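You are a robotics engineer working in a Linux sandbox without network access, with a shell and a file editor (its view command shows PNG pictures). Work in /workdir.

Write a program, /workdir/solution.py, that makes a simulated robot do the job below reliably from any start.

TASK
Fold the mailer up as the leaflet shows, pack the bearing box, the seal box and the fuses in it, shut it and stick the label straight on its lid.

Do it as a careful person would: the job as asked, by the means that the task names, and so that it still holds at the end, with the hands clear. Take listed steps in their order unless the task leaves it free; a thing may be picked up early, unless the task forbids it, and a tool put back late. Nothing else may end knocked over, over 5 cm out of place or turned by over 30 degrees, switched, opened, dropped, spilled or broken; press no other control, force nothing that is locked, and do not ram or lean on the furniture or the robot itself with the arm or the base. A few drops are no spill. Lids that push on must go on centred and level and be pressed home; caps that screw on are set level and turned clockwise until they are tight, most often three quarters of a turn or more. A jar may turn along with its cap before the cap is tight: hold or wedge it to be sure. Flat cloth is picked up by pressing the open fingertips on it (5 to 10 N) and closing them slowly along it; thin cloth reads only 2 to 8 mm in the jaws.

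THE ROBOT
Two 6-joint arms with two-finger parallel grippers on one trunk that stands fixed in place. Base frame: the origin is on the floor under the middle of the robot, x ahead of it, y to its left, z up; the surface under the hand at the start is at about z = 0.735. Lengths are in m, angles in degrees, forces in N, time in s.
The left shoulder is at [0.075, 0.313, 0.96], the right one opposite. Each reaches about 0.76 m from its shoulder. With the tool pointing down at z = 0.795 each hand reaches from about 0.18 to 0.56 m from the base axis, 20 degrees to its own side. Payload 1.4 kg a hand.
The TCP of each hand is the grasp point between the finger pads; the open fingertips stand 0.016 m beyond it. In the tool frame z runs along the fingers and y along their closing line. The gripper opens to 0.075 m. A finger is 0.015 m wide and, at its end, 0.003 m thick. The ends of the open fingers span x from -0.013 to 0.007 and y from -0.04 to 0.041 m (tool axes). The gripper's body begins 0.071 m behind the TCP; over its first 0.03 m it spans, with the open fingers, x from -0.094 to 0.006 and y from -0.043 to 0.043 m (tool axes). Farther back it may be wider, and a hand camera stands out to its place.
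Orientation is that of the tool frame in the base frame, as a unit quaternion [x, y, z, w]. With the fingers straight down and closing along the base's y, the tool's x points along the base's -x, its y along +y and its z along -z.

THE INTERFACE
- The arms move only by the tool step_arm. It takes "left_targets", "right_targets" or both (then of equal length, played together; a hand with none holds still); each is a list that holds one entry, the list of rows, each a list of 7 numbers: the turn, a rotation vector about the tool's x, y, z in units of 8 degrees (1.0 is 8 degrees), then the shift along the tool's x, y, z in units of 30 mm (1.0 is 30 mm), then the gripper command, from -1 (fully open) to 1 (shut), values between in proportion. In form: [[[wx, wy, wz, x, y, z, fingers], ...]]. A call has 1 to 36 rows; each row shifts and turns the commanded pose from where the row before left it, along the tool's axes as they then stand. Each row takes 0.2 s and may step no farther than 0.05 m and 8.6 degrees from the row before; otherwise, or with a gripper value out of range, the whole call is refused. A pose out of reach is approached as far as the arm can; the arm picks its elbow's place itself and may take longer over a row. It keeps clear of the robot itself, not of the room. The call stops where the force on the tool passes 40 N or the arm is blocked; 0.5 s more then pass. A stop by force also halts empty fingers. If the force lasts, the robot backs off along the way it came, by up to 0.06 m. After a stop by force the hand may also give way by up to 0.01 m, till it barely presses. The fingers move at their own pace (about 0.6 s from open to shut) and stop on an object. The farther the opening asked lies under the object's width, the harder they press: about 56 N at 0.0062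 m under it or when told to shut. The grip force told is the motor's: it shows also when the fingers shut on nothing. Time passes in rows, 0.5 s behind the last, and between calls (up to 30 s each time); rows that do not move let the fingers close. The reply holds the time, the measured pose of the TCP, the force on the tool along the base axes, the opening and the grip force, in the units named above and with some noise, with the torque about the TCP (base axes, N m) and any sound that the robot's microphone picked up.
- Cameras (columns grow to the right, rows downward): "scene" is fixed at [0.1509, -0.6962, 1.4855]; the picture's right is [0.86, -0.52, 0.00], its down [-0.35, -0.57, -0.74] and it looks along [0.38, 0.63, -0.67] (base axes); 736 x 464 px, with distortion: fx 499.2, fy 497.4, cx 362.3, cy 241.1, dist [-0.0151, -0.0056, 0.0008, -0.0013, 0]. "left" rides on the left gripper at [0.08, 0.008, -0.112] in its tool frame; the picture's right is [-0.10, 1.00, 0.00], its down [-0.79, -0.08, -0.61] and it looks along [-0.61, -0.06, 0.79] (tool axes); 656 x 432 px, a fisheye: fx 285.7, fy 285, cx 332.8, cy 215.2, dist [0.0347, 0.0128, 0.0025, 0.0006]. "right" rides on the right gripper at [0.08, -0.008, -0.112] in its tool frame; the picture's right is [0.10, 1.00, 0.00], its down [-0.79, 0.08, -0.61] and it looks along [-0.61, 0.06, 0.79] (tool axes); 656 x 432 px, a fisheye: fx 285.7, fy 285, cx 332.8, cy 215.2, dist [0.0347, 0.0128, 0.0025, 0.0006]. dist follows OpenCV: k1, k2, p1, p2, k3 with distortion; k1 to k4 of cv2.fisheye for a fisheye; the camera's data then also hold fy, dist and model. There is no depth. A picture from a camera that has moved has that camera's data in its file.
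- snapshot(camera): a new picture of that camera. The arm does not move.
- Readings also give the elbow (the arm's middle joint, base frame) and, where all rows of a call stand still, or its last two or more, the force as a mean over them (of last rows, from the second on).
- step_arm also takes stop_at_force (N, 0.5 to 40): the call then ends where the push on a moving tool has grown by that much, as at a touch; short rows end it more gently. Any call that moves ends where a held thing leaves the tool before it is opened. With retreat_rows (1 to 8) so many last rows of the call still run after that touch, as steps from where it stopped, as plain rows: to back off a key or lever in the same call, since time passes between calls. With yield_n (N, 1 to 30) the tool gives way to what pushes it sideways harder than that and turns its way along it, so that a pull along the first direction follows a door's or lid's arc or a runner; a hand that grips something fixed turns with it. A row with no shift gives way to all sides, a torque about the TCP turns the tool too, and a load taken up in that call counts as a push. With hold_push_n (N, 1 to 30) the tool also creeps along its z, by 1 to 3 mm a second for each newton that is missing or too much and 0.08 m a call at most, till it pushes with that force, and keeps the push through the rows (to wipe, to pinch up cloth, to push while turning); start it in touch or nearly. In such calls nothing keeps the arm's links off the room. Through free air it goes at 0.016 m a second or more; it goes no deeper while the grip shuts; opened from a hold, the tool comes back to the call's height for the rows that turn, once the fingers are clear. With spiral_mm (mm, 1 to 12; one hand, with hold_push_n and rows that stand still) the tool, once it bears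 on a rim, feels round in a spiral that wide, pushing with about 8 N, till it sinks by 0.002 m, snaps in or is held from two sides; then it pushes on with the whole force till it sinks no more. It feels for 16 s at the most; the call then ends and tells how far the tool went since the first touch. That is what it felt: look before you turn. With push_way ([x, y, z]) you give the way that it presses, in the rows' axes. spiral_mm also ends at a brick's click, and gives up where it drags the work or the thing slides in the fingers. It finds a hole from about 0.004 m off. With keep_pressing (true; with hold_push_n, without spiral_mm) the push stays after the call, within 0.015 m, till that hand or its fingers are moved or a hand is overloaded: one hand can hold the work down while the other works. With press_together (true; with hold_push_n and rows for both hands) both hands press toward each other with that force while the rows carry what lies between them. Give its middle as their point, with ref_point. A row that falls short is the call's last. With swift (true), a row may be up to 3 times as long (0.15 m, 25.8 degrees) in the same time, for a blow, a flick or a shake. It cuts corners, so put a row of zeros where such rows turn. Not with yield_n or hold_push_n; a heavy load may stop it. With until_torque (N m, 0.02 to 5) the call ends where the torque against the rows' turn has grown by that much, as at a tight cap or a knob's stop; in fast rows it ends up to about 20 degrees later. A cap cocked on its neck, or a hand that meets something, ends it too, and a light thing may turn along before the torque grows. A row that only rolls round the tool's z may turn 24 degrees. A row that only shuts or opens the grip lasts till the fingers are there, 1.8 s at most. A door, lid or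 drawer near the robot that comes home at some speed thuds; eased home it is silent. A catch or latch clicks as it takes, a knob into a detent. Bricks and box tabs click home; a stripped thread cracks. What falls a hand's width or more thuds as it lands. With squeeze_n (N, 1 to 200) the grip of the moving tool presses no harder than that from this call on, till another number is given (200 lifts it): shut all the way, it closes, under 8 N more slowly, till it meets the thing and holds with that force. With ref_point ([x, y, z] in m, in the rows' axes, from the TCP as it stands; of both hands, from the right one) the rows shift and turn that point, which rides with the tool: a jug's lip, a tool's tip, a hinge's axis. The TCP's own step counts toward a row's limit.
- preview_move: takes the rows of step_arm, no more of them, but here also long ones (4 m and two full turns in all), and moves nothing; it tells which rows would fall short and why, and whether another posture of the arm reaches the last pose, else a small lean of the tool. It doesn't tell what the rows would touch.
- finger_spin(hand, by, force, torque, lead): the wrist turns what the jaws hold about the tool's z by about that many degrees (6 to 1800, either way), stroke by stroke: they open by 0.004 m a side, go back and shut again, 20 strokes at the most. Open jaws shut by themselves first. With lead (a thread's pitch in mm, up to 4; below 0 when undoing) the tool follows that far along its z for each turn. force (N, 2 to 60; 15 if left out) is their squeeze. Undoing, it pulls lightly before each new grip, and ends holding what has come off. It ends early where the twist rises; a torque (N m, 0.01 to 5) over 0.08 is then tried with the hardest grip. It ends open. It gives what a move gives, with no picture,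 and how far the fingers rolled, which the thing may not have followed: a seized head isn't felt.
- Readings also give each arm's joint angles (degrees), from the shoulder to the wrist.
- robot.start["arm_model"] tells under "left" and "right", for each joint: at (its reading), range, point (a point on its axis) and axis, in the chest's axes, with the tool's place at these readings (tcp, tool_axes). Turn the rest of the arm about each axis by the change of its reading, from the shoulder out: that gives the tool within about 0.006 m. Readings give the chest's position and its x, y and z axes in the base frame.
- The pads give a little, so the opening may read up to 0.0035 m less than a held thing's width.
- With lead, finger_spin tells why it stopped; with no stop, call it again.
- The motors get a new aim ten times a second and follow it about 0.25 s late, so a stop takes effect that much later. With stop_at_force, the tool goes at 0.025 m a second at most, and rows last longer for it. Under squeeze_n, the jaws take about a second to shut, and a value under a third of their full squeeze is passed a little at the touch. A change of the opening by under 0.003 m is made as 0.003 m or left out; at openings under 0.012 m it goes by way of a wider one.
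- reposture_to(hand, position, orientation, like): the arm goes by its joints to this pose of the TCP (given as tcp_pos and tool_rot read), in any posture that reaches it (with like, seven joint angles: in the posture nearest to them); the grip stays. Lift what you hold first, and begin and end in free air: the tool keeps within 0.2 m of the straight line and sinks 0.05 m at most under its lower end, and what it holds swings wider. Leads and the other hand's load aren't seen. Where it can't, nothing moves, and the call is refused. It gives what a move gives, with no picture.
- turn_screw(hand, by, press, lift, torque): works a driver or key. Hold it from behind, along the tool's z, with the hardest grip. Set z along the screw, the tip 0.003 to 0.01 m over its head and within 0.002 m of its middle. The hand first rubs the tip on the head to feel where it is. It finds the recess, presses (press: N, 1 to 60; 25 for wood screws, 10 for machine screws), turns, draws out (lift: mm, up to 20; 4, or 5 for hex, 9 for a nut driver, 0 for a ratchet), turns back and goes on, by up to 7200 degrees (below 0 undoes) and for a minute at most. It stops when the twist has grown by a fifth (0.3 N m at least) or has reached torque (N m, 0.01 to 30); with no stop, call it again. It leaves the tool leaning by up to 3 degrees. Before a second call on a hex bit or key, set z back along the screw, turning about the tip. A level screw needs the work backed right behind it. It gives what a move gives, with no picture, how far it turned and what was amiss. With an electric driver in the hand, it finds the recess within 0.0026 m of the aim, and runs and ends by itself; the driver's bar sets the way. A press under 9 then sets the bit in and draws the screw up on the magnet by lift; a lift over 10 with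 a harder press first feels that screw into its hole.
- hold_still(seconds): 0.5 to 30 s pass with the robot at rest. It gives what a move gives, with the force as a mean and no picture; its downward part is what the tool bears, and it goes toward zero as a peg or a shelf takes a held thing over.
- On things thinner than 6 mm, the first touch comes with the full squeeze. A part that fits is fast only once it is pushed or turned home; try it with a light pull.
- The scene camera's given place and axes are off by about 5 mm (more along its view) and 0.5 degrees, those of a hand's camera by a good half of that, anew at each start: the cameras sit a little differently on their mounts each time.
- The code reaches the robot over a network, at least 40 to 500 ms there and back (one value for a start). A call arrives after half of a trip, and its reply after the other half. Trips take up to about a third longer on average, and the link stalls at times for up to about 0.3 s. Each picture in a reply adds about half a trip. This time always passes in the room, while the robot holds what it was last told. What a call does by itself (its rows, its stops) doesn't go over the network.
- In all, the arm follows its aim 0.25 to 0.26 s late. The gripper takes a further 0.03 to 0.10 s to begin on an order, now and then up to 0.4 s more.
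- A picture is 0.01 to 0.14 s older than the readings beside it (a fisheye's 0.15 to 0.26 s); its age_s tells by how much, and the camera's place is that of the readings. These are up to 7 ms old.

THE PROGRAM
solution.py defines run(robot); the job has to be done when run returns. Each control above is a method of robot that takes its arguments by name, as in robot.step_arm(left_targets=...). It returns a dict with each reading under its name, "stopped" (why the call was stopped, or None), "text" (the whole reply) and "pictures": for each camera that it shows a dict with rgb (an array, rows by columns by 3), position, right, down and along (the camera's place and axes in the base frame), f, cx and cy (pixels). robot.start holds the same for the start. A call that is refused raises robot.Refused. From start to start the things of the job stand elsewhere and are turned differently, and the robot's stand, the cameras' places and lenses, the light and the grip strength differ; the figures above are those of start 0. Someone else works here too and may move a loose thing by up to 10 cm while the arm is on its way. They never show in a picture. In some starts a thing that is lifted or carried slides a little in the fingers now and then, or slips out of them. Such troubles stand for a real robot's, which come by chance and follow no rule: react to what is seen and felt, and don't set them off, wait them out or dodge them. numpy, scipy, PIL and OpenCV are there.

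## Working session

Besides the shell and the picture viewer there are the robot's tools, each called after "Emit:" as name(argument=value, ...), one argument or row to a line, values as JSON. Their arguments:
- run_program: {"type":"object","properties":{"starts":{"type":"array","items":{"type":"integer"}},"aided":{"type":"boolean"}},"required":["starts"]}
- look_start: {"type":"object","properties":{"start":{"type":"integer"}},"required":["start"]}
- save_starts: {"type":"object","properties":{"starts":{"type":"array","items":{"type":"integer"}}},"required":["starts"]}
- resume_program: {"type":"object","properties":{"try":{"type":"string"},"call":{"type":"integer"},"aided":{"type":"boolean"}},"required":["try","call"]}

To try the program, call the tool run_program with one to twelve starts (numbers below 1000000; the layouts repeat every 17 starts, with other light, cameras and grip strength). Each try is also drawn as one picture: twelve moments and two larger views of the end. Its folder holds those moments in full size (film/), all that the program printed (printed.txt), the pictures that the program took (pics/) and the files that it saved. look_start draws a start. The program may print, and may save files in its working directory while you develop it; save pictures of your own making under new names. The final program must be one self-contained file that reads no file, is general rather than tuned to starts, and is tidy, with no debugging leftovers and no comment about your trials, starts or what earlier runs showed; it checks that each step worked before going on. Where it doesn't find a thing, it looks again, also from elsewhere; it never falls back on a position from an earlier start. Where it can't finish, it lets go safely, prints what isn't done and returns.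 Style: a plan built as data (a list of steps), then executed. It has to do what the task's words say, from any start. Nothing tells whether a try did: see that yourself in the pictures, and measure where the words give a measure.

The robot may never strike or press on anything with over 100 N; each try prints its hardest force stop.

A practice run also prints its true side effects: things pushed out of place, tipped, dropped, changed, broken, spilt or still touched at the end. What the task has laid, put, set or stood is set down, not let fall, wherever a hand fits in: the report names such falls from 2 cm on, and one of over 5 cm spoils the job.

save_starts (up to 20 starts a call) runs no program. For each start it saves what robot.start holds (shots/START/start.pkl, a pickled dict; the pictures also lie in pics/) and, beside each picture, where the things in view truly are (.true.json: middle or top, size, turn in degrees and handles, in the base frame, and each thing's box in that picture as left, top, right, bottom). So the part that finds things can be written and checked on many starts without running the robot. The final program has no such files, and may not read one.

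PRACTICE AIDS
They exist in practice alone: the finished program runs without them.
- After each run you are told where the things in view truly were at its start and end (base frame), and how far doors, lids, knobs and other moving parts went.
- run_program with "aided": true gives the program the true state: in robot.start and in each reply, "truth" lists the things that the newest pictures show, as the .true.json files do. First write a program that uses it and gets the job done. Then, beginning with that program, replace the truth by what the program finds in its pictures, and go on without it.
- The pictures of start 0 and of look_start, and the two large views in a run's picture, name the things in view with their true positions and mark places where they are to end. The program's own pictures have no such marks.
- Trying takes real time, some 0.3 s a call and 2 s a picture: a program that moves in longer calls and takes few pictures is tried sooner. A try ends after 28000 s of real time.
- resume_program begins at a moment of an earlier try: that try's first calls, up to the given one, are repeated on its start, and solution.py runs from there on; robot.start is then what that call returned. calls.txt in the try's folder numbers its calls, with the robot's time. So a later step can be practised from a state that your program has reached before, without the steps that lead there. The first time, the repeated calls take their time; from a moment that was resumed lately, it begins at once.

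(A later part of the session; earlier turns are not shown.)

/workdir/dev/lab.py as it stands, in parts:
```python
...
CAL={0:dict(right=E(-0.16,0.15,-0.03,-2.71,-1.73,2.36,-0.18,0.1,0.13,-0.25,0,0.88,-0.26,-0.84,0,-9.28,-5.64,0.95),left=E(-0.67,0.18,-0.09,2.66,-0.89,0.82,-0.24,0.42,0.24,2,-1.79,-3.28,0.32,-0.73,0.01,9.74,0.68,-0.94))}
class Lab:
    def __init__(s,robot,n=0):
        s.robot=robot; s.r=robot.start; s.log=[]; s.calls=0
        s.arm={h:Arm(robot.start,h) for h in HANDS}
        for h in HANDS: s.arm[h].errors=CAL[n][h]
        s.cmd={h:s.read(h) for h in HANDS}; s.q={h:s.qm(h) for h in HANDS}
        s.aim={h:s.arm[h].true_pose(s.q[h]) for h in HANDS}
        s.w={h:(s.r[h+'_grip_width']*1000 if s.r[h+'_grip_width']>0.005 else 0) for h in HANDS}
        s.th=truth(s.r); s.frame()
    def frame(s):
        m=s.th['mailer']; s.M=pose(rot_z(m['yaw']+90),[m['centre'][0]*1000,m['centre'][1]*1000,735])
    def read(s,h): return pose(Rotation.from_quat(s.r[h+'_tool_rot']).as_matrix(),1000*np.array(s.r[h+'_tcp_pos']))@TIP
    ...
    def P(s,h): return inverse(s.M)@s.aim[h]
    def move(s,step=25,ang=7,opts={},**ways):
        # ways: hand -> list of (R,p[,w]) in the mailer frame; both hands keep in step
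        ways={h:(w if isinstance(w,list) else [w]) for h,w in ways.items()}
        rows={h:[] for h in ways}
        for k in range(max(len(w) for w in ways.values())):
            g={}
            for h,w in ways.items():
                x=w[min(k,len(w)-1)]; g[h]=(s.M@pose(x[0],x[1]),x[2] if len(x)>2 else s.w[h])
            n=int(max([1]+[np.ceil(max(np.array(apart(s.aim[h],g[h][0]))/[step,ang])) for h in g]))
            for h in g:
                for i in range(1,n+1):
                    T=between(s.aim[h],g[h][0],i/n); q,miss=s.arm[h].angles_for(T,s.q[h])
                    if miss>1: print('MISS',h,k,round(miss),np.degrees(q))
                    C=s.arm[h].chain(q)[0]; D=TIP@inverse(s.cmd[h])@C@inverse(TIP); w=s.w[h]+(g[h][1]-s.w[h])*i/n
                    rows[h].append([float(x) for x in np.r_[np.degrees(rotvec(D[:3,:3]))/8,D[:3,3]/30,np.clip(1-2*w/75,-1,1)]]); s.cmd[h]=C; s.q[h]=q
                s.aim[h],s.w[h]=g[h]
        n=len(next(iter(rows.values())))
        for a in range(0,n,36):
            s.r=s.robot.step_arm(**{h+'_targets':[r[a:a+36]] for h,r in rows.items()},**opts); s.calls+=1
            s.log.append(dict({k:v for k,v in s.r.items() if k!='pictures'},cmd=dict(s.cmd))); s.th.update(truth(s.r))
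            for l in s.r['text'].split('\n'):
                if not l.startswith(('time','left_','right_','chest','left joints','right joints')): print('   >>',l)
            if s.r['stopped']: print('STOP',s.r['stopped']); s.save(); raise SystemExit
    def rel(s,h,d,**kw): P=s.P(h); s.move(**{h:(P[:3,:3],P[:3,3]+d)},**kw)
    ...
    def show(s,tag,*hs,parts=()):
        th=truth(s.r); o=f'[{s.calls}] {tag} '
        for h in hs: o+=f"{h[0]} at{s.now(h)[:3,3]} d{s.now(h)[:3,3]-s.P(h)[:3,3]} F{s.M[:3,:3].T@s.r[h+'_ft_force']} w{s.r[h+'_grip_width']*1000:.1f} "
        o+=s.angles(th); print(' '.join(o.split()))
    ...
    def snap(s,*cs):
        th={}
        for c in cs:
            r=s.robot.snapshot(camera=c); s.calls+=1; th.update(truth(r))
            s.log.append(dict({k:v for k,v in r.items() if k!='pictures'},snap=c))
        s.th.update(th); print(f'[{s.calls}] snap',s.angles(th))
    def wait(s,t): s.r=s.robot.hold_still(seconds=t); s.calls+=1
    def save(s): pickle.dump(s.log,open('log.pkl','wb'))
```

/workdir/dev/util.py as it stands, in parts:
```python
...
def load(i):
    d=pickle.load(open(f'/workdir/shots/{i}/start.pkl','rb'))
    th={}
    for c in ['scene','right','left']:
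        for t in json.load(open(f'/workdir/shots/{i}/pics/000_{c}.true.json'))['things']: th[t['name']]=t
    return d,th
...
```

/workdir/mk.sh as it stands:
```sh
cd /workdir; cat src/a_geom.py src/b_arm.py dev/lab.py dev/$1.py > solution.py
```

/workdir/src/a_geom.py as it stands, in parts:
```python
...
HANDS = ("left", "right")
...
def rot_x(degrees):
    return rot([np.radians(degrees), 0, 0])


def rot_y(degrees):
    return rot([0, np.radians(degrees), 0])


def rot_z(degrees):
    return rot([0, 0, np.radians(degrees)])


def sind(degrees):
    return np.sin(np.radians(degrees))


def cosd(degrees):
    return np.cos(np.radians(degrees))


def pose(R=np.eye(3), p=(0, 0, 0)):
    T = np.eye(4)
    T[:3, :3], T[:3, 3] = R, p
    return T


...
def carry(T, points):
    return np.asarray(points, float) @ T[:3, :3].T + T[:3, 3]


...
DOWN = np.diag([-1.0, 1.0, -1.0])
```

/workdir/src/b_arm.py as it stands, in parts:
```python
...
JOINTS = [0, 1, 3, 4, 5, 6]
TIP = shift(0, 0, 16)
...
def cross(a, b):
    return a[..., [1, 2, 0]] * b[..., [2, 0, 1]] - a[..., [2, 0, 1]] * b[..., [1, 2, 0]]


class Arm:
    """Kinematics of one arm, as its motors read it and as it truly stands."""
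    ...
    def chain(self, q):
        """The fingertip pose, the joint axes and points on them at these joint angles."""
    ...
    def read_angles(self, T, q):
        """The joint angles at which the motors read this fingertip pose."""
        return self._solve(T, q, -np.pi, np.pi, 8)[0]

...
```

Emit:
run_program(
  starts=[0],
  aided=true,
)

```text
start 0: the program ran to its end; ended at 46 s after 31 calls; force stops 0; side effects: none; picture: runs/004_start0/film.png
truly, at the start (base frame, m): mailer middle [0.364, -0.08, 0.736], turned -92.0 degrees; bearing box middle [0.63, 0.273, 0.753], turned 65.0 degrees; mailer inside top [0.368, -0.08, 0.738], turned -92.0 degrees; seal box middle [0.562, 0.324, 0.758], turned 54.0 degrees; fuses middle [0.493, 0.375, 0.755], turned 64.0 degrees; label middle [0.409, -0.417, 0.81], turned -79.0 degrees; mailer front wall middle [0.279, -0.077, 0.736], turned to 0.0 degrees (shut 90.0, open 0.0); mailer right front ear middle [0.276, -0.192, 0.736], turned to -0.0 degrees (shut 90.0, open 0.0); mailer right outer wall middle [0.36, -0.202, 0.736], turned to -0.0 degrees (shut 90.0, open 0.0); mailer right wall top middle [0.358, -0.235, 0.736], turned to 0.0 degrees (shut 90.0, open 0.0); mailer back wall middle [0.449, -0.083, 0.736], turned to -0.0 degrees (shut 90.0, open 0.0); mailer right inner wall middle [0.357, -0.267, 0.736], turned to 0.0 degrees (shut 90.0, open 0.0); mailer right back ear middle [0.444, -0.198, 0.736], turned to 0.0 degrees (shut 90.0, open 0.0); mailer left front ear middle [0.283, 0.038, 0.736], turned to -0.0 degrees (shut 90.0, open 0.0); mailer left outer wall middle [0.368, 0.042, 0.736], turned to -0.0 degrees (shut 90.0, open 0.0); mailer left wall top middle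 [0.369, 0.075, 0.736], turned to 0.0 degrees (shut 90.0, open 0.0)
truly, at the end (base frame, m): mailer middle [0.364, -0.08, 0.736], turned -92.0 degrees; bearing box middle [0.63, 0.273, 0.753], turned 65.0 degrees; mailer inside top [0.368, -0.08, 0.738], turned -92.0 degrees; seal box middle [0.562, 0.324, 0.758], turned 54.0 degrees; fuses middle [0.493, 0.375, 0.755], turned 64.0 degrees; label middle [0.409, -0.417, 0.81], turned -79.0 degrees; mailer left outer wall middle [0.368, 0.042, 0.736], turned to -0.0 degrees (shut 90.0, open 0.0); mailer left back ear middle [0.452, 0.032, 0.736], turned to 0.0 degrees (shut 90.0, open 0.0); mailer back wall middle [0.449, -0.083, 0.736], turned to -0.0 degrees (shut 90.0, open 0.0); mailer left wall top middle [0.369, 0.075, 0.736], turned to 0.0 degrees (shut 90.0, open 0.0); mailer right front ear middle [0.276, -0.192, 0.736], turned to -0.0 degrees (shut 90.0, open 0.0); mailer front wall middle [0.279, -0.077, 0.736], turned to 0.0 degrees (shut 90.0, open 0.0); mailer left front ear middle [0.283, 0.038, 0.736], turned to -0.0 degrees (shut 90.0, open 0.0); mailer left inner wall middle [0.37, 0.107, 0.736], turned to 0.0 degrees (shut 90.0, open 0.0); mailer left lid wing middle [0.537, 0.017, 0.736], turned to 0.0 degrees (shut 90.0, open 0.0); mailer lid middle [0.533, -0.086, 0.736], turned to -0.0 degrees (shut 90.0, open 0.0)
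truly, parts that move: mailer front wall turns from 90 (shut) to 0 (open) degrees: 0 at the start, 0 to 0 on the way, 0 at the end; mailer right front ear turns from 90 (shut) to 0 (open) degrees: -0 at the start, -0 to -0 on the way, -0 at the end; mailer right outer wall turns from 90 (shut) to 0 (open) degrees: -0 at the start, -0 to -0 on the way, -0 at the end; mailer right wall top turns from 90 (shut) to 0 (open) degrees: 0 at the start, 0 to 0 on the way, 0 at the end; mailer back wall turns from 90 (shut) to 0 (open) degrees: -0 at the start, -0 to -0 on the way, -0 at the end; mailer right inner wall turns from 90 (shut) to 0 (open) degrees: 0 at the start, 0 to 0 on the way, 0 at the end; mailer right back ear turns from 90 (shut) to 0 (open) degrees: 0 at the start, 0 to 0 on the way, 0 at the end; mailer left front ear turns from 90 (shut) to 0 (open) degrees: -0 at the start, -0 to -0 on the way, -0 at the end
   >> right hand out of reach, approached as far as the arm can: row 26 (row 26: the arm would meet the robot's body; short by 0.01 m and 0.0 degrees)
[1] above l at[26.5 60. 48.4] d[ 1.5 0. 36.4] F[ 0.1 -0.9 0.3] w0.0 r at[-126.9 -55.3 52.1] d[ 1.1 -0.3 43.1] F[0.3 0. 1.3] w0.0
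[2] 0 l at[25.5 59.9 45.8] d[ 0.5 -0.1 36.8] F[-0.7 -0.1 0.4] w0.0 r at[-126.9 -55.3 52.1] d[ 1.1 -0.3 45.1] F[ 0.3 -0.8 1.5] w0.0
[3] 1 l at[25.3 59.1 42.1] d[ 0.3 -0.9 36.1] F[ 1.2 -0.5 0.7] w0.0 r at[-126.9 -55.3 52.1] d[ 1.1 -0.3 47.1] F[ 0.9 -1.3 0.5] w0.0
[4] 2 l at[25.5 59.2 39.3] d[ 0.5 -0.8 36.3] F[-0.1 -0.1 0.9] w0.0 r at[-127. -55.3 52.1] d[ 1. -0.3 49.1] F[ 0.4 -0.6 0.4] w0.0
[5] 3 l at[26.3 59.5 36.6] d[ 1.3 -0.5 36.6] F[-0.5 0.6 -0.2] w0.0 r at[-127. -55.3 52.1] d[ 1. -0.3 51.1] F[-0.2 0.3 0.6] w0.0
[6] 4 l at[26.3 58.7 33. ] d[ 1.3 -1.3 36. ] F[ 1.8 -0.9 1.1] w0.0 r at[-127. -55.4 52.1] d[ 1. -0.4 53.1] F[0.1 0.4 0.4] w0.0
[7] 5 l at[26.2 58.8 29.3] d[ 1.2 -1.2 35.3] F[ 1.8 -0.8 0.5] w0.0 r at[-127. -55.4 52.1] d[ 1. -0.4 55.1] F[ 0.6 -1.1 1.2] w0.0
[8] 6 l at[26.1 58.4 26.2] d[ 1.1 -1.6 35.2] F[ 0.1 -0.7 0. ] w0.0 r at[-127. -55.5 52. ] d[ 1. -0.5 55. ] F[-0.4 -0.3 0.5] w0.0
[9] 7 l at[26.3 59.2 22.4] d[ 1.3 -0.8 34.4] F[-0.8 0.1 0. ] w0.0 r at[-127.1 -55.5 52. ] d[ 0.9 -0.5 55. ] F[ 0.9 -0.4 1. ] w0.0
[12] snap 
[13] -120 r at[-120.1 -58.1 50.9] d[-0.1 -3.1 52.9] F[-0.8 -1.2 -0.4] w0.0
[14] -116 r at[-116.4 -58. 51.2] d[-0.4 -3. 53.2] F[-0.9 -0.8 1.2] w0.0
[15] -113 r at[-113.7 -57.8 50.5] d[-0.7 -2.8 52.5] F[-0.1 -0. 0.4] w0.0
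[16] -110 r at[-110.6 -57.3 49.7] d[-0.6 -2.3 51.7] F[-1.4 -0.2 0. ] w0.0
[17] -107 r at[-107.7 -57.5 50.2] d[-0.7 -2.5 52.2] F[-0.7 -1.4 0.1] w0.0
[18] snap 
[19] 5 r at[-106.4 -56.9 56.2] d[-0.1 -1.9 51.8] F[ 1.5 0.3 -2.4] w0.0
[20] 10 r at[-105.2 -56.2 59.5] d[ 0.6 -1.2 50.8] F[-0.5 -1.6 -0.3] w0.0
[21] 15 r at[-99.1 -57.3 62.7] d[-0.1 -2.3 51.4] F[-0.6 0.5 -1.2] w0.0
[22] 20 r at[-98. -55.2 66.6] d[-0.2 -0.2 51.5] F[-0.8 -0.2 -0.4] w0.0
[23] 30 r at[-94.9 -56.6 73.3] d[-0.3 -1.6 51.3] F[-0.8 1.6 -3.5] w0.0
[24] 45 r at[-87.6 -56.7 82.9] d[-0. -1.7 51.8] F[-1. -0. -1.] w0.0
[25] 60 r at[-78.6 -56.2 90. ] d[-0.1 -1.2 51.9] F[-0.1 1.1 -2. ] w0.0
[28] snap 
[29] back r at[-124.2 -54.9 74.1] d[ 0.8 0.1 54.1] F[-0. 0.5 0.2] w0.0
[30] later
[31] snap
```

```bash
cd /workdir && python3 - <<'EOF'
s=open('dev/lab.py').read()
s=s.replace("if s.r['stopped']: print('STOP',s.r['stopped']); s.save(); raise SystemExit","if s.r['stopped'] or 'out of reach' in s.r['text']: print('STOP',s.r['stopped'],a,n); s.show('stop',*HANDS); raise Done")
s+='''
class Done(Exception): pass
def run(robot):
    b=Lab(robot)
    try: exp(b)
    except Done: b.snap('scene','left','right')
    b.save()
'''
open('dev/lab.py','w').write(s)
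EOF
cat > dev/e3.py <<'EOF'
def exp(b):
    RL=rot_x(-30)@DOWN; R0=rot_x(30)@DOWN; RR=rot_y(-25)@rot_x(20)@rot_z(90)@DOWN
    t=time.time(); r=b.robot.preview_move(right_targets=[[[0,0,0,1,0,1,0]]*8]); print(time.time()-t,r); b.calls+=1
    b.move(left=[(RL,[25,200,150],0),(RL,[25,60,60]),(RL,[25,60,12])],right=[(R0,[0,-80,150],0),(R0,[25,-60,60]),(R0,[25,-60,12])])
    b.show('above','left','right')
    for i in range(7):
        b.move(left=(RL,[25,60,8-3*i]),right=(R0,[25,-60,8-3*i])); b.show(i,'left','right')
    b.move(left=(RL,[75,90,-10]),right=(R0,[75,-30,-10]),step=8); b.show('dragged','left','right'); b.frame()
    b.rel('right',[0,0,50])
    b.move(right=[(RR,[-128,-55,50]),(RR,[-128,-55,9])])
    for z in (3,0,-3):
        b.move(right=(RR,[-128,-55,z])); b.show(z,'right')
    b.snap('scene','left','right')
    for u in (-120,-116,-113,-110,-107):
        b.move(right=(RR,[u,-55,-2]),step=2); b.show(u,'right')
    b.snap('right')
    for a in (5,10,15,20,30,45,60):
        r=50 if a<15 else 44
        b.move(right=(RR,[-56.5-r*cosd(a),-55,r*sind(a)]),step=2); b.show(a,'right')
    b.snap('scene','left','right')
    b.move(right=(RR,[-125,-55,20]),step=5); b.show('back','right')
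    b.wait(10); b.show('later')
    b.snap('right')
EOF
sh mk.sh e3
```

```text
(no output)
```

Emit:
run_program(
  starts=[0],
  aided=true,
)

```text
start 0: the program ran to its end; ended at 29 s after 24 calls; force stops 1, the hardest at 42 N; side effects: none; picture: runs/005_start0/film.png
truly, at the start (base frame, m): mailer middle [0.364, -0.08, 0.736], turned -92.0 degrees; bearing box middle [0.63, 0.273, 0.753], turned 65.0 degrees; mailer inside top [0.368, -0.08, 0.738], turned -92.0 degrees; seal box middle [0.562, 0.324, 0.758], turned 54.0 degrees; fuses middle [0.493, 0.375, 0.755], turned 64.0 degrees; label middle [0.409, -0.417, 0.81], turned -79.0 degrees; mailer front wall middle [0.279, -0.077, 0.736], turned to 0.0 degrees (shut 90.0, open 0.0); mailer right front ear middle [0.276, -0.192, 0.736], turned to -0.0 degrees (shut 90.0, open 0.0); mailer right outer wall middle [0.36, -0.202, 0.736], turned to -0.0 degrees (shut 90.0, open 0.0); mailer right wall top middle [0.358, -0.235, 0.736], turned to 0.0 degrees (shut 90.0, open 0.0); mailer back wall middle [0.449, -0.083, 0.736], turned to -0.0 degrees (shut 90.0, open 0.0); mailer right inner wall middle [0.357, -0.267, 0.736], turned to 0.0 degrees (shut 90.0, open 0.0); mailer right back ear middle [0.444, -0.198, 0.736], turned to 0.0 degrees (shut 90.0, open 0.0); mailer left front ear middle [0.283, 0.038, 0.736], turned to -0.0 degrees (shut 90.0, open 0.0); mailer left outer wall middle [0.368, 0.042, 0.736], turned to -0.0 degrees (shut 90.0, open 0.0); mailer left wall top middle [0.369, 0.075, 0.736], turned to 0.0 degrees (shut 90.0, open 0.0)
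truly, at the end (base frame, m): mailer middle [0.402, -0.058, 0.736], turned -92.0 degrees; bearing box middle [0.63, 0.273, 0.753], turned 65.0 degrees; mailer inside top [0.406, -0.058, 0.738], turned -92.0 degrees; seal box middle [0.562, 0.324, 0.758], turned 54.0 degrees; fuses middle [0.493, 0.375, 0.755], turned 64.0 degrees; label middle [0.409, -0.417, 0.81], turned -79.0 degrees; mailer left outer wall middle [0.407, 0.065, 0.737], turned to 0.1 degrees (shut 90.0, open 0.0); mailer right front ear middle [0.313, -0.169, 0.737], turned to 0.0 degrees (shut 90.0, open 0.0); mailer left back ear middle [0.491, 0.054, 0.737], turned to 0.0 degrees (shut 90.0, open 0.0); mailer front wall middle [0.316, -0.054, 0.737], turned to 0.1 degrees (shut 90.0, open 0.0); mailer back wall middle [0.487, -0.061, 0.737], turned to 0.0 degrees (shut 90.0, open 0.0); mailer left wall top middle [0.408, 0.097, 0.737], turned to -0.0 degrees (shut 90.0, open 0.0); mailer left inner wall middle [0.41, 0.129, 0.737], turned to -0.0 degrees (shut 90.0, open 0.0); mailer left front ear middle [0.322, 0.061, 0.737], turned to 0.0 degrees (shut 90.0, open 0.0); mailer left lid wing middle [0.576, 0.038, 0.737], turned to 0.0 degrees (shut 90.0, open 0.0); mailer right outer wall middle [0.396, -0.18, 0.737], turned to 0.0 degrees (shut 90.0, open 0.0)
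truly, parts that move: mailer front wall turns from 90 (shut) to 0 (open) degrees: 0 at the start, 0 to 0.1 on the way, 0.1 at the end; mailer right front ear turns from 90 (shut) to 0 (open) degrees: -0 at the start, -0 to -0 on the way, 0 at the end; mailer right outer wall turns from 90 (shut) to 0 (open) degrees: -0 at the start, -0 to -0 on the way, 0 at the end; mailer right wall top turns from 90 (shut) to 0 (open) degrees: 0 at the start, 0 to 0 on the way, 0 at the end; mailer back wall turns from 90 (shut) to 0 (open) degrees: -0 at the start, -0 to -0 on the way, 0 at the end; mailer right inner wall turns from 90 (shut) to 0 (open) degrees: 0 at the start, 0 to 0 on the way, 0 at the end; mailer right back ear turns from 90 (shut) to 0 (open) degrees: 0 at the start, 0 to 0 on the way, 0 at the end; mailer left front ear turns from 90 (shut) to 0 (open) degrees: -0 at the start, -0 to -0 on the way, 0 at the end
.0]}, {'name': 'mailer left outer wall', 'centre': [0.368, 0.042, 0.736], 'moves': 'turns', 'axis': [1.0, -0.03, 0.0], 'pivot': [0.367, 0.013, 0.736], 'now': -0.0, 'shut_open': [90.0, 0.0]}, {'name': 'mailer left wall top', 'centre': [0.369, 0.075, 0.736], 'moves': 'turns', 'axis': [1.0, -0.03, 0.0], 'pivot': [0.369, 0.071, 0.736], 'now': 0.0, 'shut_open': [90.0, 0.0]}], 'pictures': {}}
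[2] above l at[26.1 58.8 16.9] d[ 1.1 -1.2 4.9] F[-0.9 -0.3 0.9] w0.0 r at[ 25. -60.5 13.3] d[ 0. -0.5 1.3] F[-0.9 0.2 1.2] w0.0
[3] 0 l at[25.8 59.4 12.7] d[ 0.8 -0.6 4.7] F[-0.7 -0.2 0.3] w0.0 r at[ 24.3 -60.9 9.4] d[-0.7 -0.9 1.4] F[-0.1 -0.1 0. ] w0.0
[4] 1 l at[25.5 58.9 9.1] d[ 0.5 -1.1 4.1] F[ 2.8 -1.7 1. ] w0.0 r at[ 23.6 -60.7 5.5] d[-1.4 -0.7 0.5] F[-0. 0.5 0.4] w0.0
[5] 2 l at[24.6 59.6 5.1] d[-0.4 -0.4 3.1] F[-0.7 -0.3 0.2] w0.0 r at[ 24.1 -60.8 4.4] d[-0.9 -0.8 2.4] F[-1.8 0.1 1. ] w0.0
[6] 3 l at[25.7 60.6 4.1] d[0.7 0.6 5.1] F[-4.2 1.8 1.8] w0.0 r at[ 23.9 -60.4 4.3] d[-1.1 -0.4 5.3] F[-1.5 -0.3 2.4] w0.0
[7] 4 l at[25. 59.4 3.9] d[-0. -0.6 7.9] F[-1.8 1.1 3.9] w0.0 r at[ 24.1 -60.8 4.1] d[-0.9 -0.8 8.1] F[-2.5 -1.4 4.8] w0.0
[8] 5 l at[25. 59.4 3.8] d[-0. -0.6 10.8] F[-1.6 2.5 3.9] w0.0 r at[ 24.1 -60.4 3.8] d[-0.9 -0.4 10.8] F[-3.3 -2.4 6.5] w0.0
[9] 6 l at[24.8 59.2 3.4] d[-0.2 -0.8 13.4] F[-2.8 3.3 5.1] w0.0 r at[ 24. -60. 3.8] d[-1. 0. 13.8] F[-2.8 -3. 8.1] w0.0
[10] dragged l at[70.8 83. 3.8] d[-4.2 -7. 13.8] F[0.1 0.6 2.9] w0.0 r at[ 64.8 -31.5 4.1] d[-10.2 -1.5 14.1] F[-3.3 -2.4 4.7] w0.0 M[36. 24. 1.] 0 t0
[13] 3 r at[-127.1 -56.2 4.3] d[ 0.9 -1.2 1.3] F[-0.6 -0. 0.3] w0.0
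[14] 0 r at[-127.2 -56.2 3. ] d[ 0.8 -1.2 3. ] F[-1.9 -1.6 6.1] w0.0
[15] -3 r at[-127.1 -56.3 2.8] d[ 0.9 -1.3 5.8] F[-4.2 -2.7 11.5] w0.0
[18] snap 
[19] -120 r at[-126.3 -56.8 2.5] d[-6.3 -1.8 4.5] F[-13. -4.3 20.3] w0.0 M[1. 0. 1.] 0 t0
[20] -116 r at[-126.1 -56.8 2.4] d[-10.1 -1.8 4.4] F[-16.3 -5.4 25.1] w0.0 M[1. 0. 1.] 0 t0
   >> stops so far: 1, the hardest at 42 N
   >> stopped in row 2 (right hand): the force on the tool passed its limit at 42 N (the readings are from after the stop); the commanded pose is now the measured one
STOP stopped in row 2 (right hand): the force on the tool passed its limit at 42 N (the readings are from after the stop); the commanded pose is now the measured one 0 2
[21] stop l at[34.2 56.7 6.2] d[-4.7 -9. 16.2] F[ 0.4 0. -0.2] w0.0 r at[-124.3 -56.5 5.3] d[-11.3 -1.5 7.3] F[-0.4 -1.3 0. ] w0.0 M[ 1. -1. 1.] 0 t0
[24] snap  M[ 1. -1.  1.] 0 t0
```

```bash
cd /workdir && head -c 700 runs/005_start0/printed.txt; echo; cat > dev/env.py <<'EOF'
import sys,pickle,glob,json
sys.path.insert(0,'/workdir/dev')
from util import load,loadpic,runpics
for f in sorted(glob.glob('/workdir/src/*.py')): exec(compile(open(f).read(),f,'exec'))
np.set_printoptions(precision=2,suppress=True,linewidth=180)
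def truth(r): return {t['name']:t for t in r.get('truth',[])}
def readpose(l,h): return pose(Rotation.from_quat(l[h+'_tool_rot']).as_matrix(),1000*np.array(l[h+'_tcp_pos']))@TIP
EOF
cd dev; python3 - <<'EOF'
from env import *
d,_=load(0)
L=[l for l in pickle.load(open('../runs/005_start0/log.pkl','rb')) if 'cmd' in l]
for h in HANDS:
    a=Arm(d,h)
    for l in L[5:9]+(L[12:-1] if h=='right' else []):
        q=a.read_angles(readpose(l,h),np.radians(l[h+'_joint angles'])[JOINTS]); qc=a.read_angles(l['cmd'][h],q)
        T,A,P=a.chain(q); tcp=carry(T,[0,0,-16])
        tau=cross(A,tcp-P)@l[h+'_ft_force']/1000+A@l[h+'_ft_torque']
        print(h[0],np.degrees(q-qc),tau,(tau/(q-qc)).round())
EOF
```

```text
0.18781805038452148 {'stopped': None, 'text': "right hand would fall short: row 5, 6, 7, 8 (row 5: the arm would meet the robot's body; short by 0.016 m and 0.0 degrees; no clear posture reaches the last pose from here)", 'right hand would fall short': "row 5, 6, 7, 8 (row 5: the arm would meet the robot's body; short by 0.016 m and 0.0 degrees; no clear posture reaches the last pose from here)", 'truth': [{'name': 'mailer', 'centre': [0.364, -0.08, 0.736], 'size': [0.186, 0.113, 0.003], 'yaw': -92.0, 'tilt': 0, 'foot_top_z': [0.735, 0.738]}, {'name': 'bearing box', 'centre': [0.63, 0.273, 0.753], 'size': [0.055, 0.055, 0.019], 'yaw': 65.0, 'tilt': 0, 'foot_top_z': [0.744, 0.763]}, {'name': 
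l [ 0.05 -0.94 -0.45  1.59 -0.03 -0.15] [ 0.19 -1.23 -0.08  0.33 -0.38  0.04] [217.  75.  10.  12. 649. -17.]
l [ 0.05 -1.37 -0.45  2.01 -0.03 -0.16] [-0.39 -1.17  0.07  0.4  -0.19 -0.01] [-486.   49.   -9.   11.  323.    4.]
l [ 0.03 -1.69 -0.48  2.41 -0.19 -0.16] [-0.24 -1.39  0.34  0.67 -0.32 -0.03] [-512.   47.  -41.   16.   95.   12.]
l [ 0.2  -1.27  0.    1.18 -2.36  0.35] [-0.26 -1.27 -0.61 -0.03 -0.27  0.06] [   -72.     58. -10940.     -1.      7.     11.]
r [-0.19 -1.33  0.19  1.29 -0.2   0.05] [-0.05 -1.    0.39  0.72 -0.26  0.05] [ 13.  43. 115.  32.  73.  50.]
r [-0.23 -1.65  0.08  1.81 -0.45  0.01] [-0.23 -1.41  0.49  0.91 -0.32  0.  ] [ 59.  49. 357.  29.  41.  30.]
r [-0.18 -2.05 -0.07  2.45 -0.47  0.03] [-0.49 -2.01  0.12  0.88 -0.37  0.01] [159.  56. -96.  21.  45.  18.]
r [-0.56 -1.23 -0.33  4.55 -1.93  0.11] [-0.22 -0.89  0.7   1.04 -0.23  0.03] [  22.   42. -122.   13.    7.   14.]
r [-0.4  -1.01  0.31  0.43 -0.21 -0.12] [ 0.06 -0.99  0.15  0.06  0.23 -0.04] [ -8.  56.  29.   8. -63.  21.]
r [ 0.09 -1.74  0.33  1.1   0.68  0.06] [ 0.27 -1.85  0.36  0.13  0.39 -0.09] [165.  61.  61.   7.  33. -93.]
r [ 1.24 -1.94  1.16  0.9   0.96  0.83] [ 1.55 -2.84  1.75  0.71 -0.01  0.17] [71. 84. 86. 45. -0. 12.]
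r [ 1.67 -2.34  1.24  1.81  0.77  1.08] [ 1.94 -3.45  2.3   1.01 -0.08  0.27] [ 66.  84. 107.  32.  -6.  14.]
```

```bash
cd /workdir && python3 - <<'EOF'
s=open('dev/lab.py').read()
s=s.replace("s.th=truth(s.r); s.frame()","s.th=truth(s.r); s.frame(); s.F={h:np.zeros(3) for h in HANDS}")
s=s.replace("x[2] if len(x)>2 else s.w[h])","x[2] if len(x)>2 and x[2] is not None else s.w[h],s.M[:3,:3]@x[3] if len(x)>3 else np.zeros(3))")
s=s.replace("C=s.arm[h].chain(q)[0]; D","C,A,Q=s.arm[h].chain(q); F=s.F[h]+(g[h][2]-s.F[h])*i/n; C=s.arm[h].chain(q+cross(A,C[:3,3]-Q)@F/1000/KP)[0]; D")
s=s.replace("s.aim[h],s.w[h]=g[h]","s.aim[h],s.w[h],s.F[h]=g[h]")
s=s.replace("for h in g]))","for h in g]+[np.ceil(np.linalg.norm(g[h][2]-s.F[h])/2.5) for h in g]))").replace("step=25,ang=7,","step=25,ang=6,")
s=s.replace("class Lab:","KP=np.array([80,80,80,20,10,10.])\nclass Lab:")
open('dev/lab.py','w').write(s)
EOF
cat > dev/e3.py <<'EOF'
def setup(b):
    RL=rot_x(-30)@DOWN; R0=rot_x(30)@DOWN; F=[0,0,-8]
    b.move(left=[(RL,[25,200,150],0),(RL,[25,60,60]),(RL,[25,60,12])],right=[(R0,[0,-80,150],0),(R0,[25,-60,60]),(R0,[25,-60,12])])
    b.move(left=[(RL,[25,60,3],0,F),(RL,[70,85,3],0,F)],right=[(R0,[25,-60,3],0,F),(R0,[70,-35,3],0,F)],step=5); b.show('dragged','left','right'); b.frame()
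    b.rel('right',[0,0,50])
def exp(b):
    setup(b)
    RR=rot_y(-20)@rot_x(15)@rot_z(90)@DOWN
    b.move(right=[(RR,[-120,-55,50]),(RR,[-120,-55,9])])
    b.move(right=(RR,[-120,-55,1],0,[0,0,-2]),step=3); b.show('down','right')
    b.move(right=(RR,[-116,-55,2],0,[3,0,-1]),step=1); b.show('fwd','right')
    b.move(right=(RR,[-115,-55,2],0,[4,0,0]),step=1); b.show('fwd','right')
    b.snap('right')
    for a in (5,10,20,30,45):
        r=58
        b.move(right=(RR,[-56.5-r*cosd(a),-55,1+r*sind(a)],0,[3*cosd(a),0,-3*sind(a)]),step=2); b.show(a,'right')
    b.snap('scene','left','right')
    for u in (-90,-75,-60,-50):
        b.move(right=(RR,[u,-55,35]),step=4); b.show(u,'right')
        b.move(right=(RR,[-120,-55,35]),step=8); b.show('back')
    b.wait(10); b.show('later')
    b.wait(30); b.show('later')
    b.snap('right')
EOF
sh mk.sh e3
```

```text
(no output)
```

Emit:
run_program(
  starts=[0],
  aided=true,
)

```text
start 0: the program ran to its end; ended at 92 s after 27 calls; force stops 0; side effects: pk mailer is still touched; picture: runs/006_start0/film.png
truly, at the start (base frame, m): mailer middle [0.364, -0.08, 0.736], turned -92.0 degrees; bearing box middle [0.63, 0.273, 0.753], turned 65.0 degrees; mailer inside top [0.368, -0.08, 0.738], turned -92.0 degrees; seal box middle [0.562, 0.324, 0.758], turned 54.0 degrees; fuses middle [0.493, 0.375, 0.755], turned 64.0 degrees; label middle [0.409, -0.417, 0.81], turned -79.0 degrees; mailer front wall middle [0.279, -0.077, 0.736], turned to 0.0 degrees (shut 90.0, open 0.0); mailer right front ear middle [0.276, -0.192, 0.736], turned to -0.0 degrees (shut 90.0, open 0.0); mailer right outer wall middle [0.36, -0.202, 0.736], turned to -0.0 degrees (shut 90.0, open 0.0); mailer right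 wall top middle [0.358, -0.235, 0.736], turned to 0.0 degrees (shut 90.0, open 0.0); mailer back wall middle [0.449, -0.083, 0.736], turned to -0.0 degrees (shut 90.0, open 0.0); mailer right inner wall middle [0.357, -0.267, 0.736], turned to 0.0 degrees (shut 90.0, open 0.0); mailer right back ear middle [0.444, -0.198, 0.736], turned to 0.0 degrees (shut 90.0, open 0.0); mailer left front ear middle [0.283, 0.038, 0.736], turned to -0.0 degrees (shut 90.0, open 0.0); mailer left outer wall middle [0.368, 0.042, 0.736], turned to -0.0 degrees (shut 90.0, open 0.0); mailer left wall top middle [0.369, 0.075, 0.736], turned to 0.0 degrees (shut 90.0, open 0.0)
truly, at the end (base frame, m): mailer middle [0.385, -0.068, 0.736], turned -93.0 degrees; bearing box middle [0.63, 0.273, 0.753], turned 65.0 degrees; mailer inside top [0.389, -0.069, 0.738], turned -93.0 degrees; seal box middle [0.562, 0.324, 0.758], turned 54.0 degrees; fuses middle [0.493, 0.375, 0.755], turned 64.0 degrees; label middle [0.409, -0.417, 0.81], turned -79.0 degrees; mailer left outer wall middle [0.39, 0.054, 0.737], turned to 0.6 degrees (shut 90.0, open 0.0); mailer left back ear middle [0.474, 0.043, 0.737], turned to 0.0 degrees (shut 90.0, open 0.0); mailer left wall top middle [0.392, 0.086, 0.737], turned to -0.0 degrees (shut 90.0, open 0.0); mailer front wall middle [0.3, -0.065, 0.737], turned to 0.1 degrees (shut 90.0, open 0.0); mailer right front ear middle [0.296, -0.179, 0.737], turned to 0.1 degrees (shut 90.0, open 0.0); mailer back wall middle [0.47, -0.072, 0.737], turned to 0.0 degrees (shut 90.0, open 0.0); mailer left inner wall middle [0.393, 0.118, 0.737], turned to -0.0 degrees (shut 90.0, open 0.0); mailer left front ear middle [0.306, 0.05, 0.737], turned to 0.0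 degrees (shut 90.0, open 0.0); mailer left lid wing middle [0.56, 0.027, 0.737], turned to 0.2 degrees (shut 90.0, open 0.0); mailer right outer wall middle [0.379, -0.191, 0.737], turned to 0.0 degrees (shut 90.0, open 0.0)
truly, parts that move: mailer front wall turns from 90 (shut) to 0 (open) degrees: 0 at the start, 0 to 0.2 on the way, 0.1 at the end; mailer right front ear turns from 90 (shut) to 0 (open) degrees: -0 at the start, -0 to 0.2 on the way, 0.1 at the end; mailer right outer wall turns from 90 (shut) to 0 (open) degrees: -0 at the start, -0 to -0 on the way, 0 at the end; mailer right wall top turns from 90 (shut) to 0 (open) degrees: 0 at the start, 0 to 0 on the way, -0 at the end; mailer back wall turns from 90 (shut) to 0 (open) degrees: -0 at the start, -0 to 0.1 on the way, 0 at the end; mailer right inner wall turns from 90 (shut) to 0 (open) degrees: 0 at the start, 0 to 0 on the way, -0 at the end; mailer right back ear turns from 90 (shut) to 0 (open) degrees: 0 at the start, 0 to 0.2 on the way, 0.2 at the end; mailer left front ear turns from 90 (shut) to 0 (open) degrees: -0 at the start, -0 to -0 on the way, 0 at the end
[2] dragged l at[45.9 84.2 2.3] d[-24.1 -0.8 -0.7] F[-4.5 -0.5 6.9] w0.0 r at[ 39.2 -53.5 3.8] d[-30.8 -18.5 0.8] F[-4.6 -3.4 9.7] w0.0 low=1 M[17. 13. 1.] -1 t0
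[5] down r at[-119.7 -57.8 2.3] d[ 0.3 -2.8 1.3] F[-3.8 -2.3 5.4] w0.0 low=1 M[0. 0. 1.] -1 t0
[6] fwd r at[-109.4 -55.6 5.6] d[ 6.6 -0.6 3.6] F[-0.5 -0.6 0. ] w0.0 low=1 M[ 3. -1. 1.] 1 t0
[7] fwd r at[-98.6 -50.9 10.9] d[16.4 4.1 8.9] F[ 0.2 1.3 -0.4] w0.0 low=1 M[ 3. -1. 1.] 1 t0
[8] snap low=1 M[ 3. -1.  1.] 1 t0
[9] 5 r at[-100.3 -53.6 12.9] d[14. 1.4 6.8] F[ 0.8 2.5 -1.5] w0.0 low=1 M[ 3. -1. 1.] 1 t0
[10] 10 r at[-100.7 -53.2 16.7] d[12.9 1.8 5.6] F[ 0.2 -0.1 -1.8] w0.0 low=1 M[ 3. -1. 1.] 1 t0
[11] 20 r at[-100.5 -55. 24.8] d[10.5 -0. 4. ] F[ 0.6 0.4 -0.3] w0.0 low=1 M[ 3. -1. 1.] 1 t0
[12] 30 r at[-98.3 -56.2 33. ] d[ 8.5 -1.2 3. ] F[-0.1 1. -1.4] w0.0 low=1 M[ 3. -1. 1.] 1 t0
[13] 45 r at[-93.4 -57.7 41.6] d[ 4.1 -2.7 -0.4] F[ 0. -0.3 -1.3] w0.0 low=1 M[ 3. -1. 1.] 1 t0
[16] snap low=1 M[ 3. -1.  1.] 1 t0
[17] -90 r at[-89.6 -56.1 36.5] d[ 0.4 -1.1 1.5] F[0.4 1.5 0.4] w0.0 low=1 M[ 3. -1. 1.] 1 t0
[18] back low=1 M[ 3. -1. 1.] 1 t0
[19] -75 r at[-76.2 -55.6 36.9] d[-1.2 -0.6 1.9] F[-0.3 -0. 0.8] w0.0 low=1 M[ 3. -1. 1.] 1 t0
[20] back low=1 M[ 3. -1. 1.] 1 t0
[21] -60 r at[-60.3 -54.8 38.1] d[-0.3 0.2 3.1] F[-1.1 -0.6 0.7] w0.0 low=1 M[ 3. -1. 1.] 1 t0
[22] back low=1 M[ 3. -1. 1.] 1 t0
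[23] -50 r at[-49.3 -53.5 38.2] d[0.7 1.5 3.2] F[-0.7 -0.9 0.6] w0.0 low=1 M[ 3. -1. 1.] 1 t0
[24] back low=1 M[ 3. -1. 1.] 1 t0
[25] later low=1 M[ 3. -1. 1.] 1 t0
[26] later low=1 M[4. 0. 1.] 0 t0
[27] snap low=1 M[4. 0. 1.] 0 t0
```

```bash
cd /workdir/dev; cat > kp.py <<'EOF'
from env import *
d,_=load(0)
X=[];Y=[]
for run in sys.argv[1:]:
  L=[l for l in pickle.load(open(f'../runs/{run}/log.pkl','rb')) if 'cmd' in l and not l['stopped']]
  for h in HANDS:
    a=Arm(d,h)
    for l in L:
        q=a.read_angles(readpose(l,h),np.radians(l[h+'_joint angles'])[JOINTS]); qc=a.read_angles(l['cmd'][h],q)
        T,A,P=a.chain(q); tcp=carry(T,[0,0,-16])
        X.append(q-qc); Y.append(cross(A,tcp-P)@l[h+'_ft_force']/1000+A@l[h+'_ft_torque'])
X=np.array(X);Y=np.array(Y); k=(X*Y).sum(0)/(X*X).sum(0); print(k,(Y-k*X).std(0),np.degrees(X.std(0)))
EOF
python3 kp.py 006_start0; python3 kp.py 005_start0
```

```text
[70.07 63.05 60.22 11.38 10.52  9.8 ] [0.34 0.34 0.48 0.22 0.11 0.05] [0.49 1.21 0.3  1.61 3.03 0.58]
[55.95 55.2  55.61 17.16 10.75 11.22] [0.31 0.43 0.55 0.3  0.18 0.04] [0.43 0.62 0.39 0.92 1.06 0.29]
```

```bash
cd /workdir && sed -i 's/80,80,80,20,10,10/80,80,80,10.5,10,10/' dev/lab.py && cat > dev/e3.py <<'EOF'
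def setup(b):
    RL=rot_x(-20)@DOWN; R0=rot_x(20)@DOWN; F=[0,0,-4]; G=[1.7,1,-4]
    b.move(left=[(RL,[25,200,150],0),(RL,[25,60,60]),(RL,[25,60,12])],right=[(R0,[0,-80,150],0),(R0,[25,-60,60]),(R0,[25,-60,12])])
    b.move(left=[(RL,[25,60,0]),(RL,[25,60,3],0,F),(RL,[25,60,3],0,G),(RL,[70,85,3],0,G)],right=[(R0,[25,-60,0]),(R0,[25,-60,3],0,F),(R0,[25,-60,3],0,G),(R0,[70,-35,3],0,G)],step=5); b.show('dragged','left','right')
    b.move(left=[(RL,[70,85,3]),(RL,[70,85,50])],right=[(R0,[70,-35,3]),(R0,[70,-35,50])],step=10); b.show('up');b.frame()
def exp(b):
    setup(b)
    RR=rot_y(-8)@rot_z(90)@DOWN; RL=rot_x(-15)@rot_z(-90)@DOWN
    b.move(right=[(RR,[-100,-30,50],40),(RR,[-100,-30,12])],left=[(RL,[40,20,50]),(RL,[40,20,10])])
    b.move(left=[(RL,[40,20,0]),(RL,[40,20,3],0,[0,0,-10])],right=(RR,[-100,-30,1]),step=3); b.show('down','left','right')
    for u in (-96,-92,-88,-84):
        b.move(right=(RR,[u,-30,2]),step=2); b.show(u,'right')
    b.snap('right')
    for a in (5,10,20,30,45):
        r=48
        b.move(right=(RR,[-36.5-r*cosd(a),-30,2+r*sind(a)]),step=2); b.show(a,'right')
    b.snap('scene','left','right')
EOF
sh mk.sh e3
```

```text
(no output)
```

Emit:
run_program(
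  starts=[0],
  aided=true,
)

```text
start 0: the program ran to its end; ended at 16 s after 7 calls; force stops 0; side effects: none; picture: runs/007_start0/film.png
truly, at the start (base frame, m): mailer middle [0.364, -0.08, 0.736], turned -92.0 degrees; bearing box middle [0.63, 0.273, 0.753], turned 65.0 degrees; mailer inside top [0.368, -0.08, 0.738], turned -92.0 degrees; seal box middle [0.562, 0.324, 0.758], turned 54.0 degrees; fuses middle [0.493, 0.375, 0.755], turned 64.0 degrees; label middle [0.409, -0.417, 0.81], turned -79.0 degrees; mailer front wall middle [0.279, -0.077, 0.736], turned to 0.0 degrees (shut 90.0, open 0.0); mailer right front ear middle [0.276, -0.192, 0.736], turned to -0.0 degrees (shut 90.0, open 0.0); mailer right outer wall middle [0.36, -0.202, 0.736], turned to -0.0 degrees (shut 90.0, open 0.0); mailer right wall top middle [0.358, -0.235, 0.736], turned to 0.0 degrees (shut 90.0, open 0.0); mailer back wall middle [0.449, -0.083, 0.736], turned to -0.0 degrees (shut 90.0, open 0.0); mailer right inner wall middle [0.357, -0.267, 0.736], turned to 0.0 degrees (shut 90.0, open 0.0); mailer right back ear middle [0.444, -0.198, 0.736], turned to 0.0 degrees (shut 90.0, open 0.0); mailer left front ear middle [0.283, 0.038, 0.736], turned to -0.0 degrees (shut 90.0, open 0.0); mailer left outer wall middle [0.368, 0.042, 0.736], turned to -0.0 degrees (shut 90.0, open 0.0); mailer left wall top middle [0.369, 0.075, 0.736], turned to 0.0 degrees (shut 90.0, open 0.0)
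truly, at the end (base frame, m): mailer middle [0.401, -0.062, 0.737], turned -91.0 degrees; mailer inside top [0.405, -0.062, 0.738], turned -91.0 degrees; seal box middle [0.562, 0.324, 0.758], turned 54.0 degrees; fuses middle [0.493, 0.375, 0.755], turned 64.0 degrees; label middle [0.409, -0.417, 0.81], turned -79.0 degrees; mailer back wall middle [0.487, -0.064, 0.737], turned to 0.0 degrees (shut 90.0, open 0.0); mailer right outer wall middle [0.398, -0.185, 0.737], turned to 0.0 degrees (shut 90.0, open 0.0); mailer front wall middle [0.316, -0.06, 0.737], turned to 0.1 degrees (shut 90.0, open 0.0); mailer left back ear middle [0.488, 0.051, 0.737], turned to 0.0 degrees (shut 90.0, open 0.0); mailer left outer wall middle [0.404, 0.06, 0.737], turned to 0.0 degrees (shut 90.0, open 0.0); mailer right front ear middle [0.314, -0.175, 0.737], turned to 0.0 degrees (shut 90.0, open 0.0); mailer right wall top middle [0.397, -0.217, 0.737], turned to -0.0 degrees (shut 90.0, open 0.0); mailer left wall top middle [0.405, 0.093, 0.737], turned to -0.0 degrees (shut 90.0, open 0.0); mailer right back ear middle [0.482, -0.179, 0.737], turned to 0.0 degrees (shut 90.0, open 0.0); mailer left front ear middle [0.319, 0.055, 0.737], turned to 0.0 degrees (shut 90.0, open 0.0); mailer right inner wall middle [0.397, -0.249, 0.737], turned to -0.0 degrees (shut 90.0, open 0.0)
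truly, parts that move: mailer front wall turns from 90 (shut) to 0 (open) degrees: 0 at the start, 0 to 0.1 on the way, 0.1 at the end; mailer right front ear turns from 90 (shut) to 0 (open) degrees: -0 at the start, -0 to -0 on the way, 0 at the end; mailer right outer wall turns from 90 (shut) to 0 (open) degrees: -0 at the start, -0 to -0 on the way, 0 at the end; mailer right wall top turns from 90 (shut) to 0 (open) degrees: 0 at the start, 0 to 0 on the way, -0 at the end; mailer back wall turns from 90 (shut) to 0 (open) degrees: -0 at the start, -0 to -0 on the way, 0 at the end; mailer right inner wall turns from 90 (shut) to 0 (open) degrees: 0 at the start, 0 to 0 on the way, -0 at the end; mailer right back ear turns from 90 (shut) to 0 (open) degrees: 0 at the start, 0 to 0 on the way, 0 at the end; mailer left front ear turns from 90 (shut) to 0 (open) degrees: -0 at the start, -0 to -0 on the way, 0 at the end
[2] dragged l at[70.7 88.2 3.7] d[0.7 3.2 0.7] F[ 1.1 -2.7 0.8] w0.0 r at[ 73.2 -37.9 4.2] d[ 3.2 -2.9 1.2] F[-4.1 -2.1 4.9] w0.0 M[36. 19. 1.] 1 t0
[3] up M[36. 19. 2.] 1 t0
   >> left hand out of reach, approached as far as the arm can: row 7 (row 7: the arm would meet the other arm; short by 0.002 m and 3.0 degrees)
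   >> right hand out of reach, approached as far as the arm can: row 7 (row 7: the arm would meet the other arm; short by 0.005 m and 3.0 degrees)
STOP None 0 18
[4] stop l at[37.3 46.6 51.2] d[-2.7 26.6 41.2] F[-4.9 2.8 0.3] w0.0 r at[-22.4 -44.6 48. ] d[ 77.6 -14.6 36. ] F[ 0.5 -0.3 0.2] w17.6 M[ 0. -0. 2.] 0 t0
[7] snap  M[ 0. -0.  2.] 0 t0
```

```bash
cd /workdir && python3 - <<'EOF'
s=open('dev/e3.py').read().split('def exp')[0]
open('dev/lab.py','a').write(s)
EOF
cat > dev/e3.py <<'EOF'
def exp(b):
    setup(b)
    RR=rot_x(8)@DOWN; RL=rot_x(-20)@DOWN
    for u,hinge,L,hv in ((-80,-90,52.6,50),(0,-158,57,-20)):
        c=hinge-L+20
        b.move(right=[(RR,[u,c-6,80],40),(RR,[u,c-6,12])],left=[(RL,[u,hv,80]),(RL,[u,hv,10])])
        b.move(left=[(RL,[u,hv,0]),(RL,[u,hv,3],0,[0,0,-8])],right=(RR,[u,c-6,1]),step=3); b.show('down','left','right')
        for d in (-2,4,10):
            b.move(right=(RR,[u,c+d,2]),step=2); b.show(d,'right')
        b.snap('right')
        for a in (5,10,20,30,45):
            r=L-10
            b.move(right=(RR,[u,hinge+20-r*cosd(a),2+r*sind(a)]),step=2); b.show(a,'right')
        b.snap('scene','left','right')
        if u:
            b.move(right=(RR,[u,hinge+37-r*cosd(a),2+r*sind(a)+2],75),step=2)
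            for d in (-15,0,20,40):
                b.move(right=(RR,[u,hinge+37+d,30]),step=4); b.show(d,'right')
                b.move(right=(RR,[u,hinge+37+d-50,30]),step=8); b.show('back')
            b.rel('right',[0,0,60]); b.show('up')
            b.wait(10); b.show('later')
            b.wait(30); b.show('later')
            b.snap('right')
            b.move(left=[(RL,[u,hv,3]),(RL,[u,hv,40])])
EOF
sh mk.sh e3
```

```text
(no output)
```

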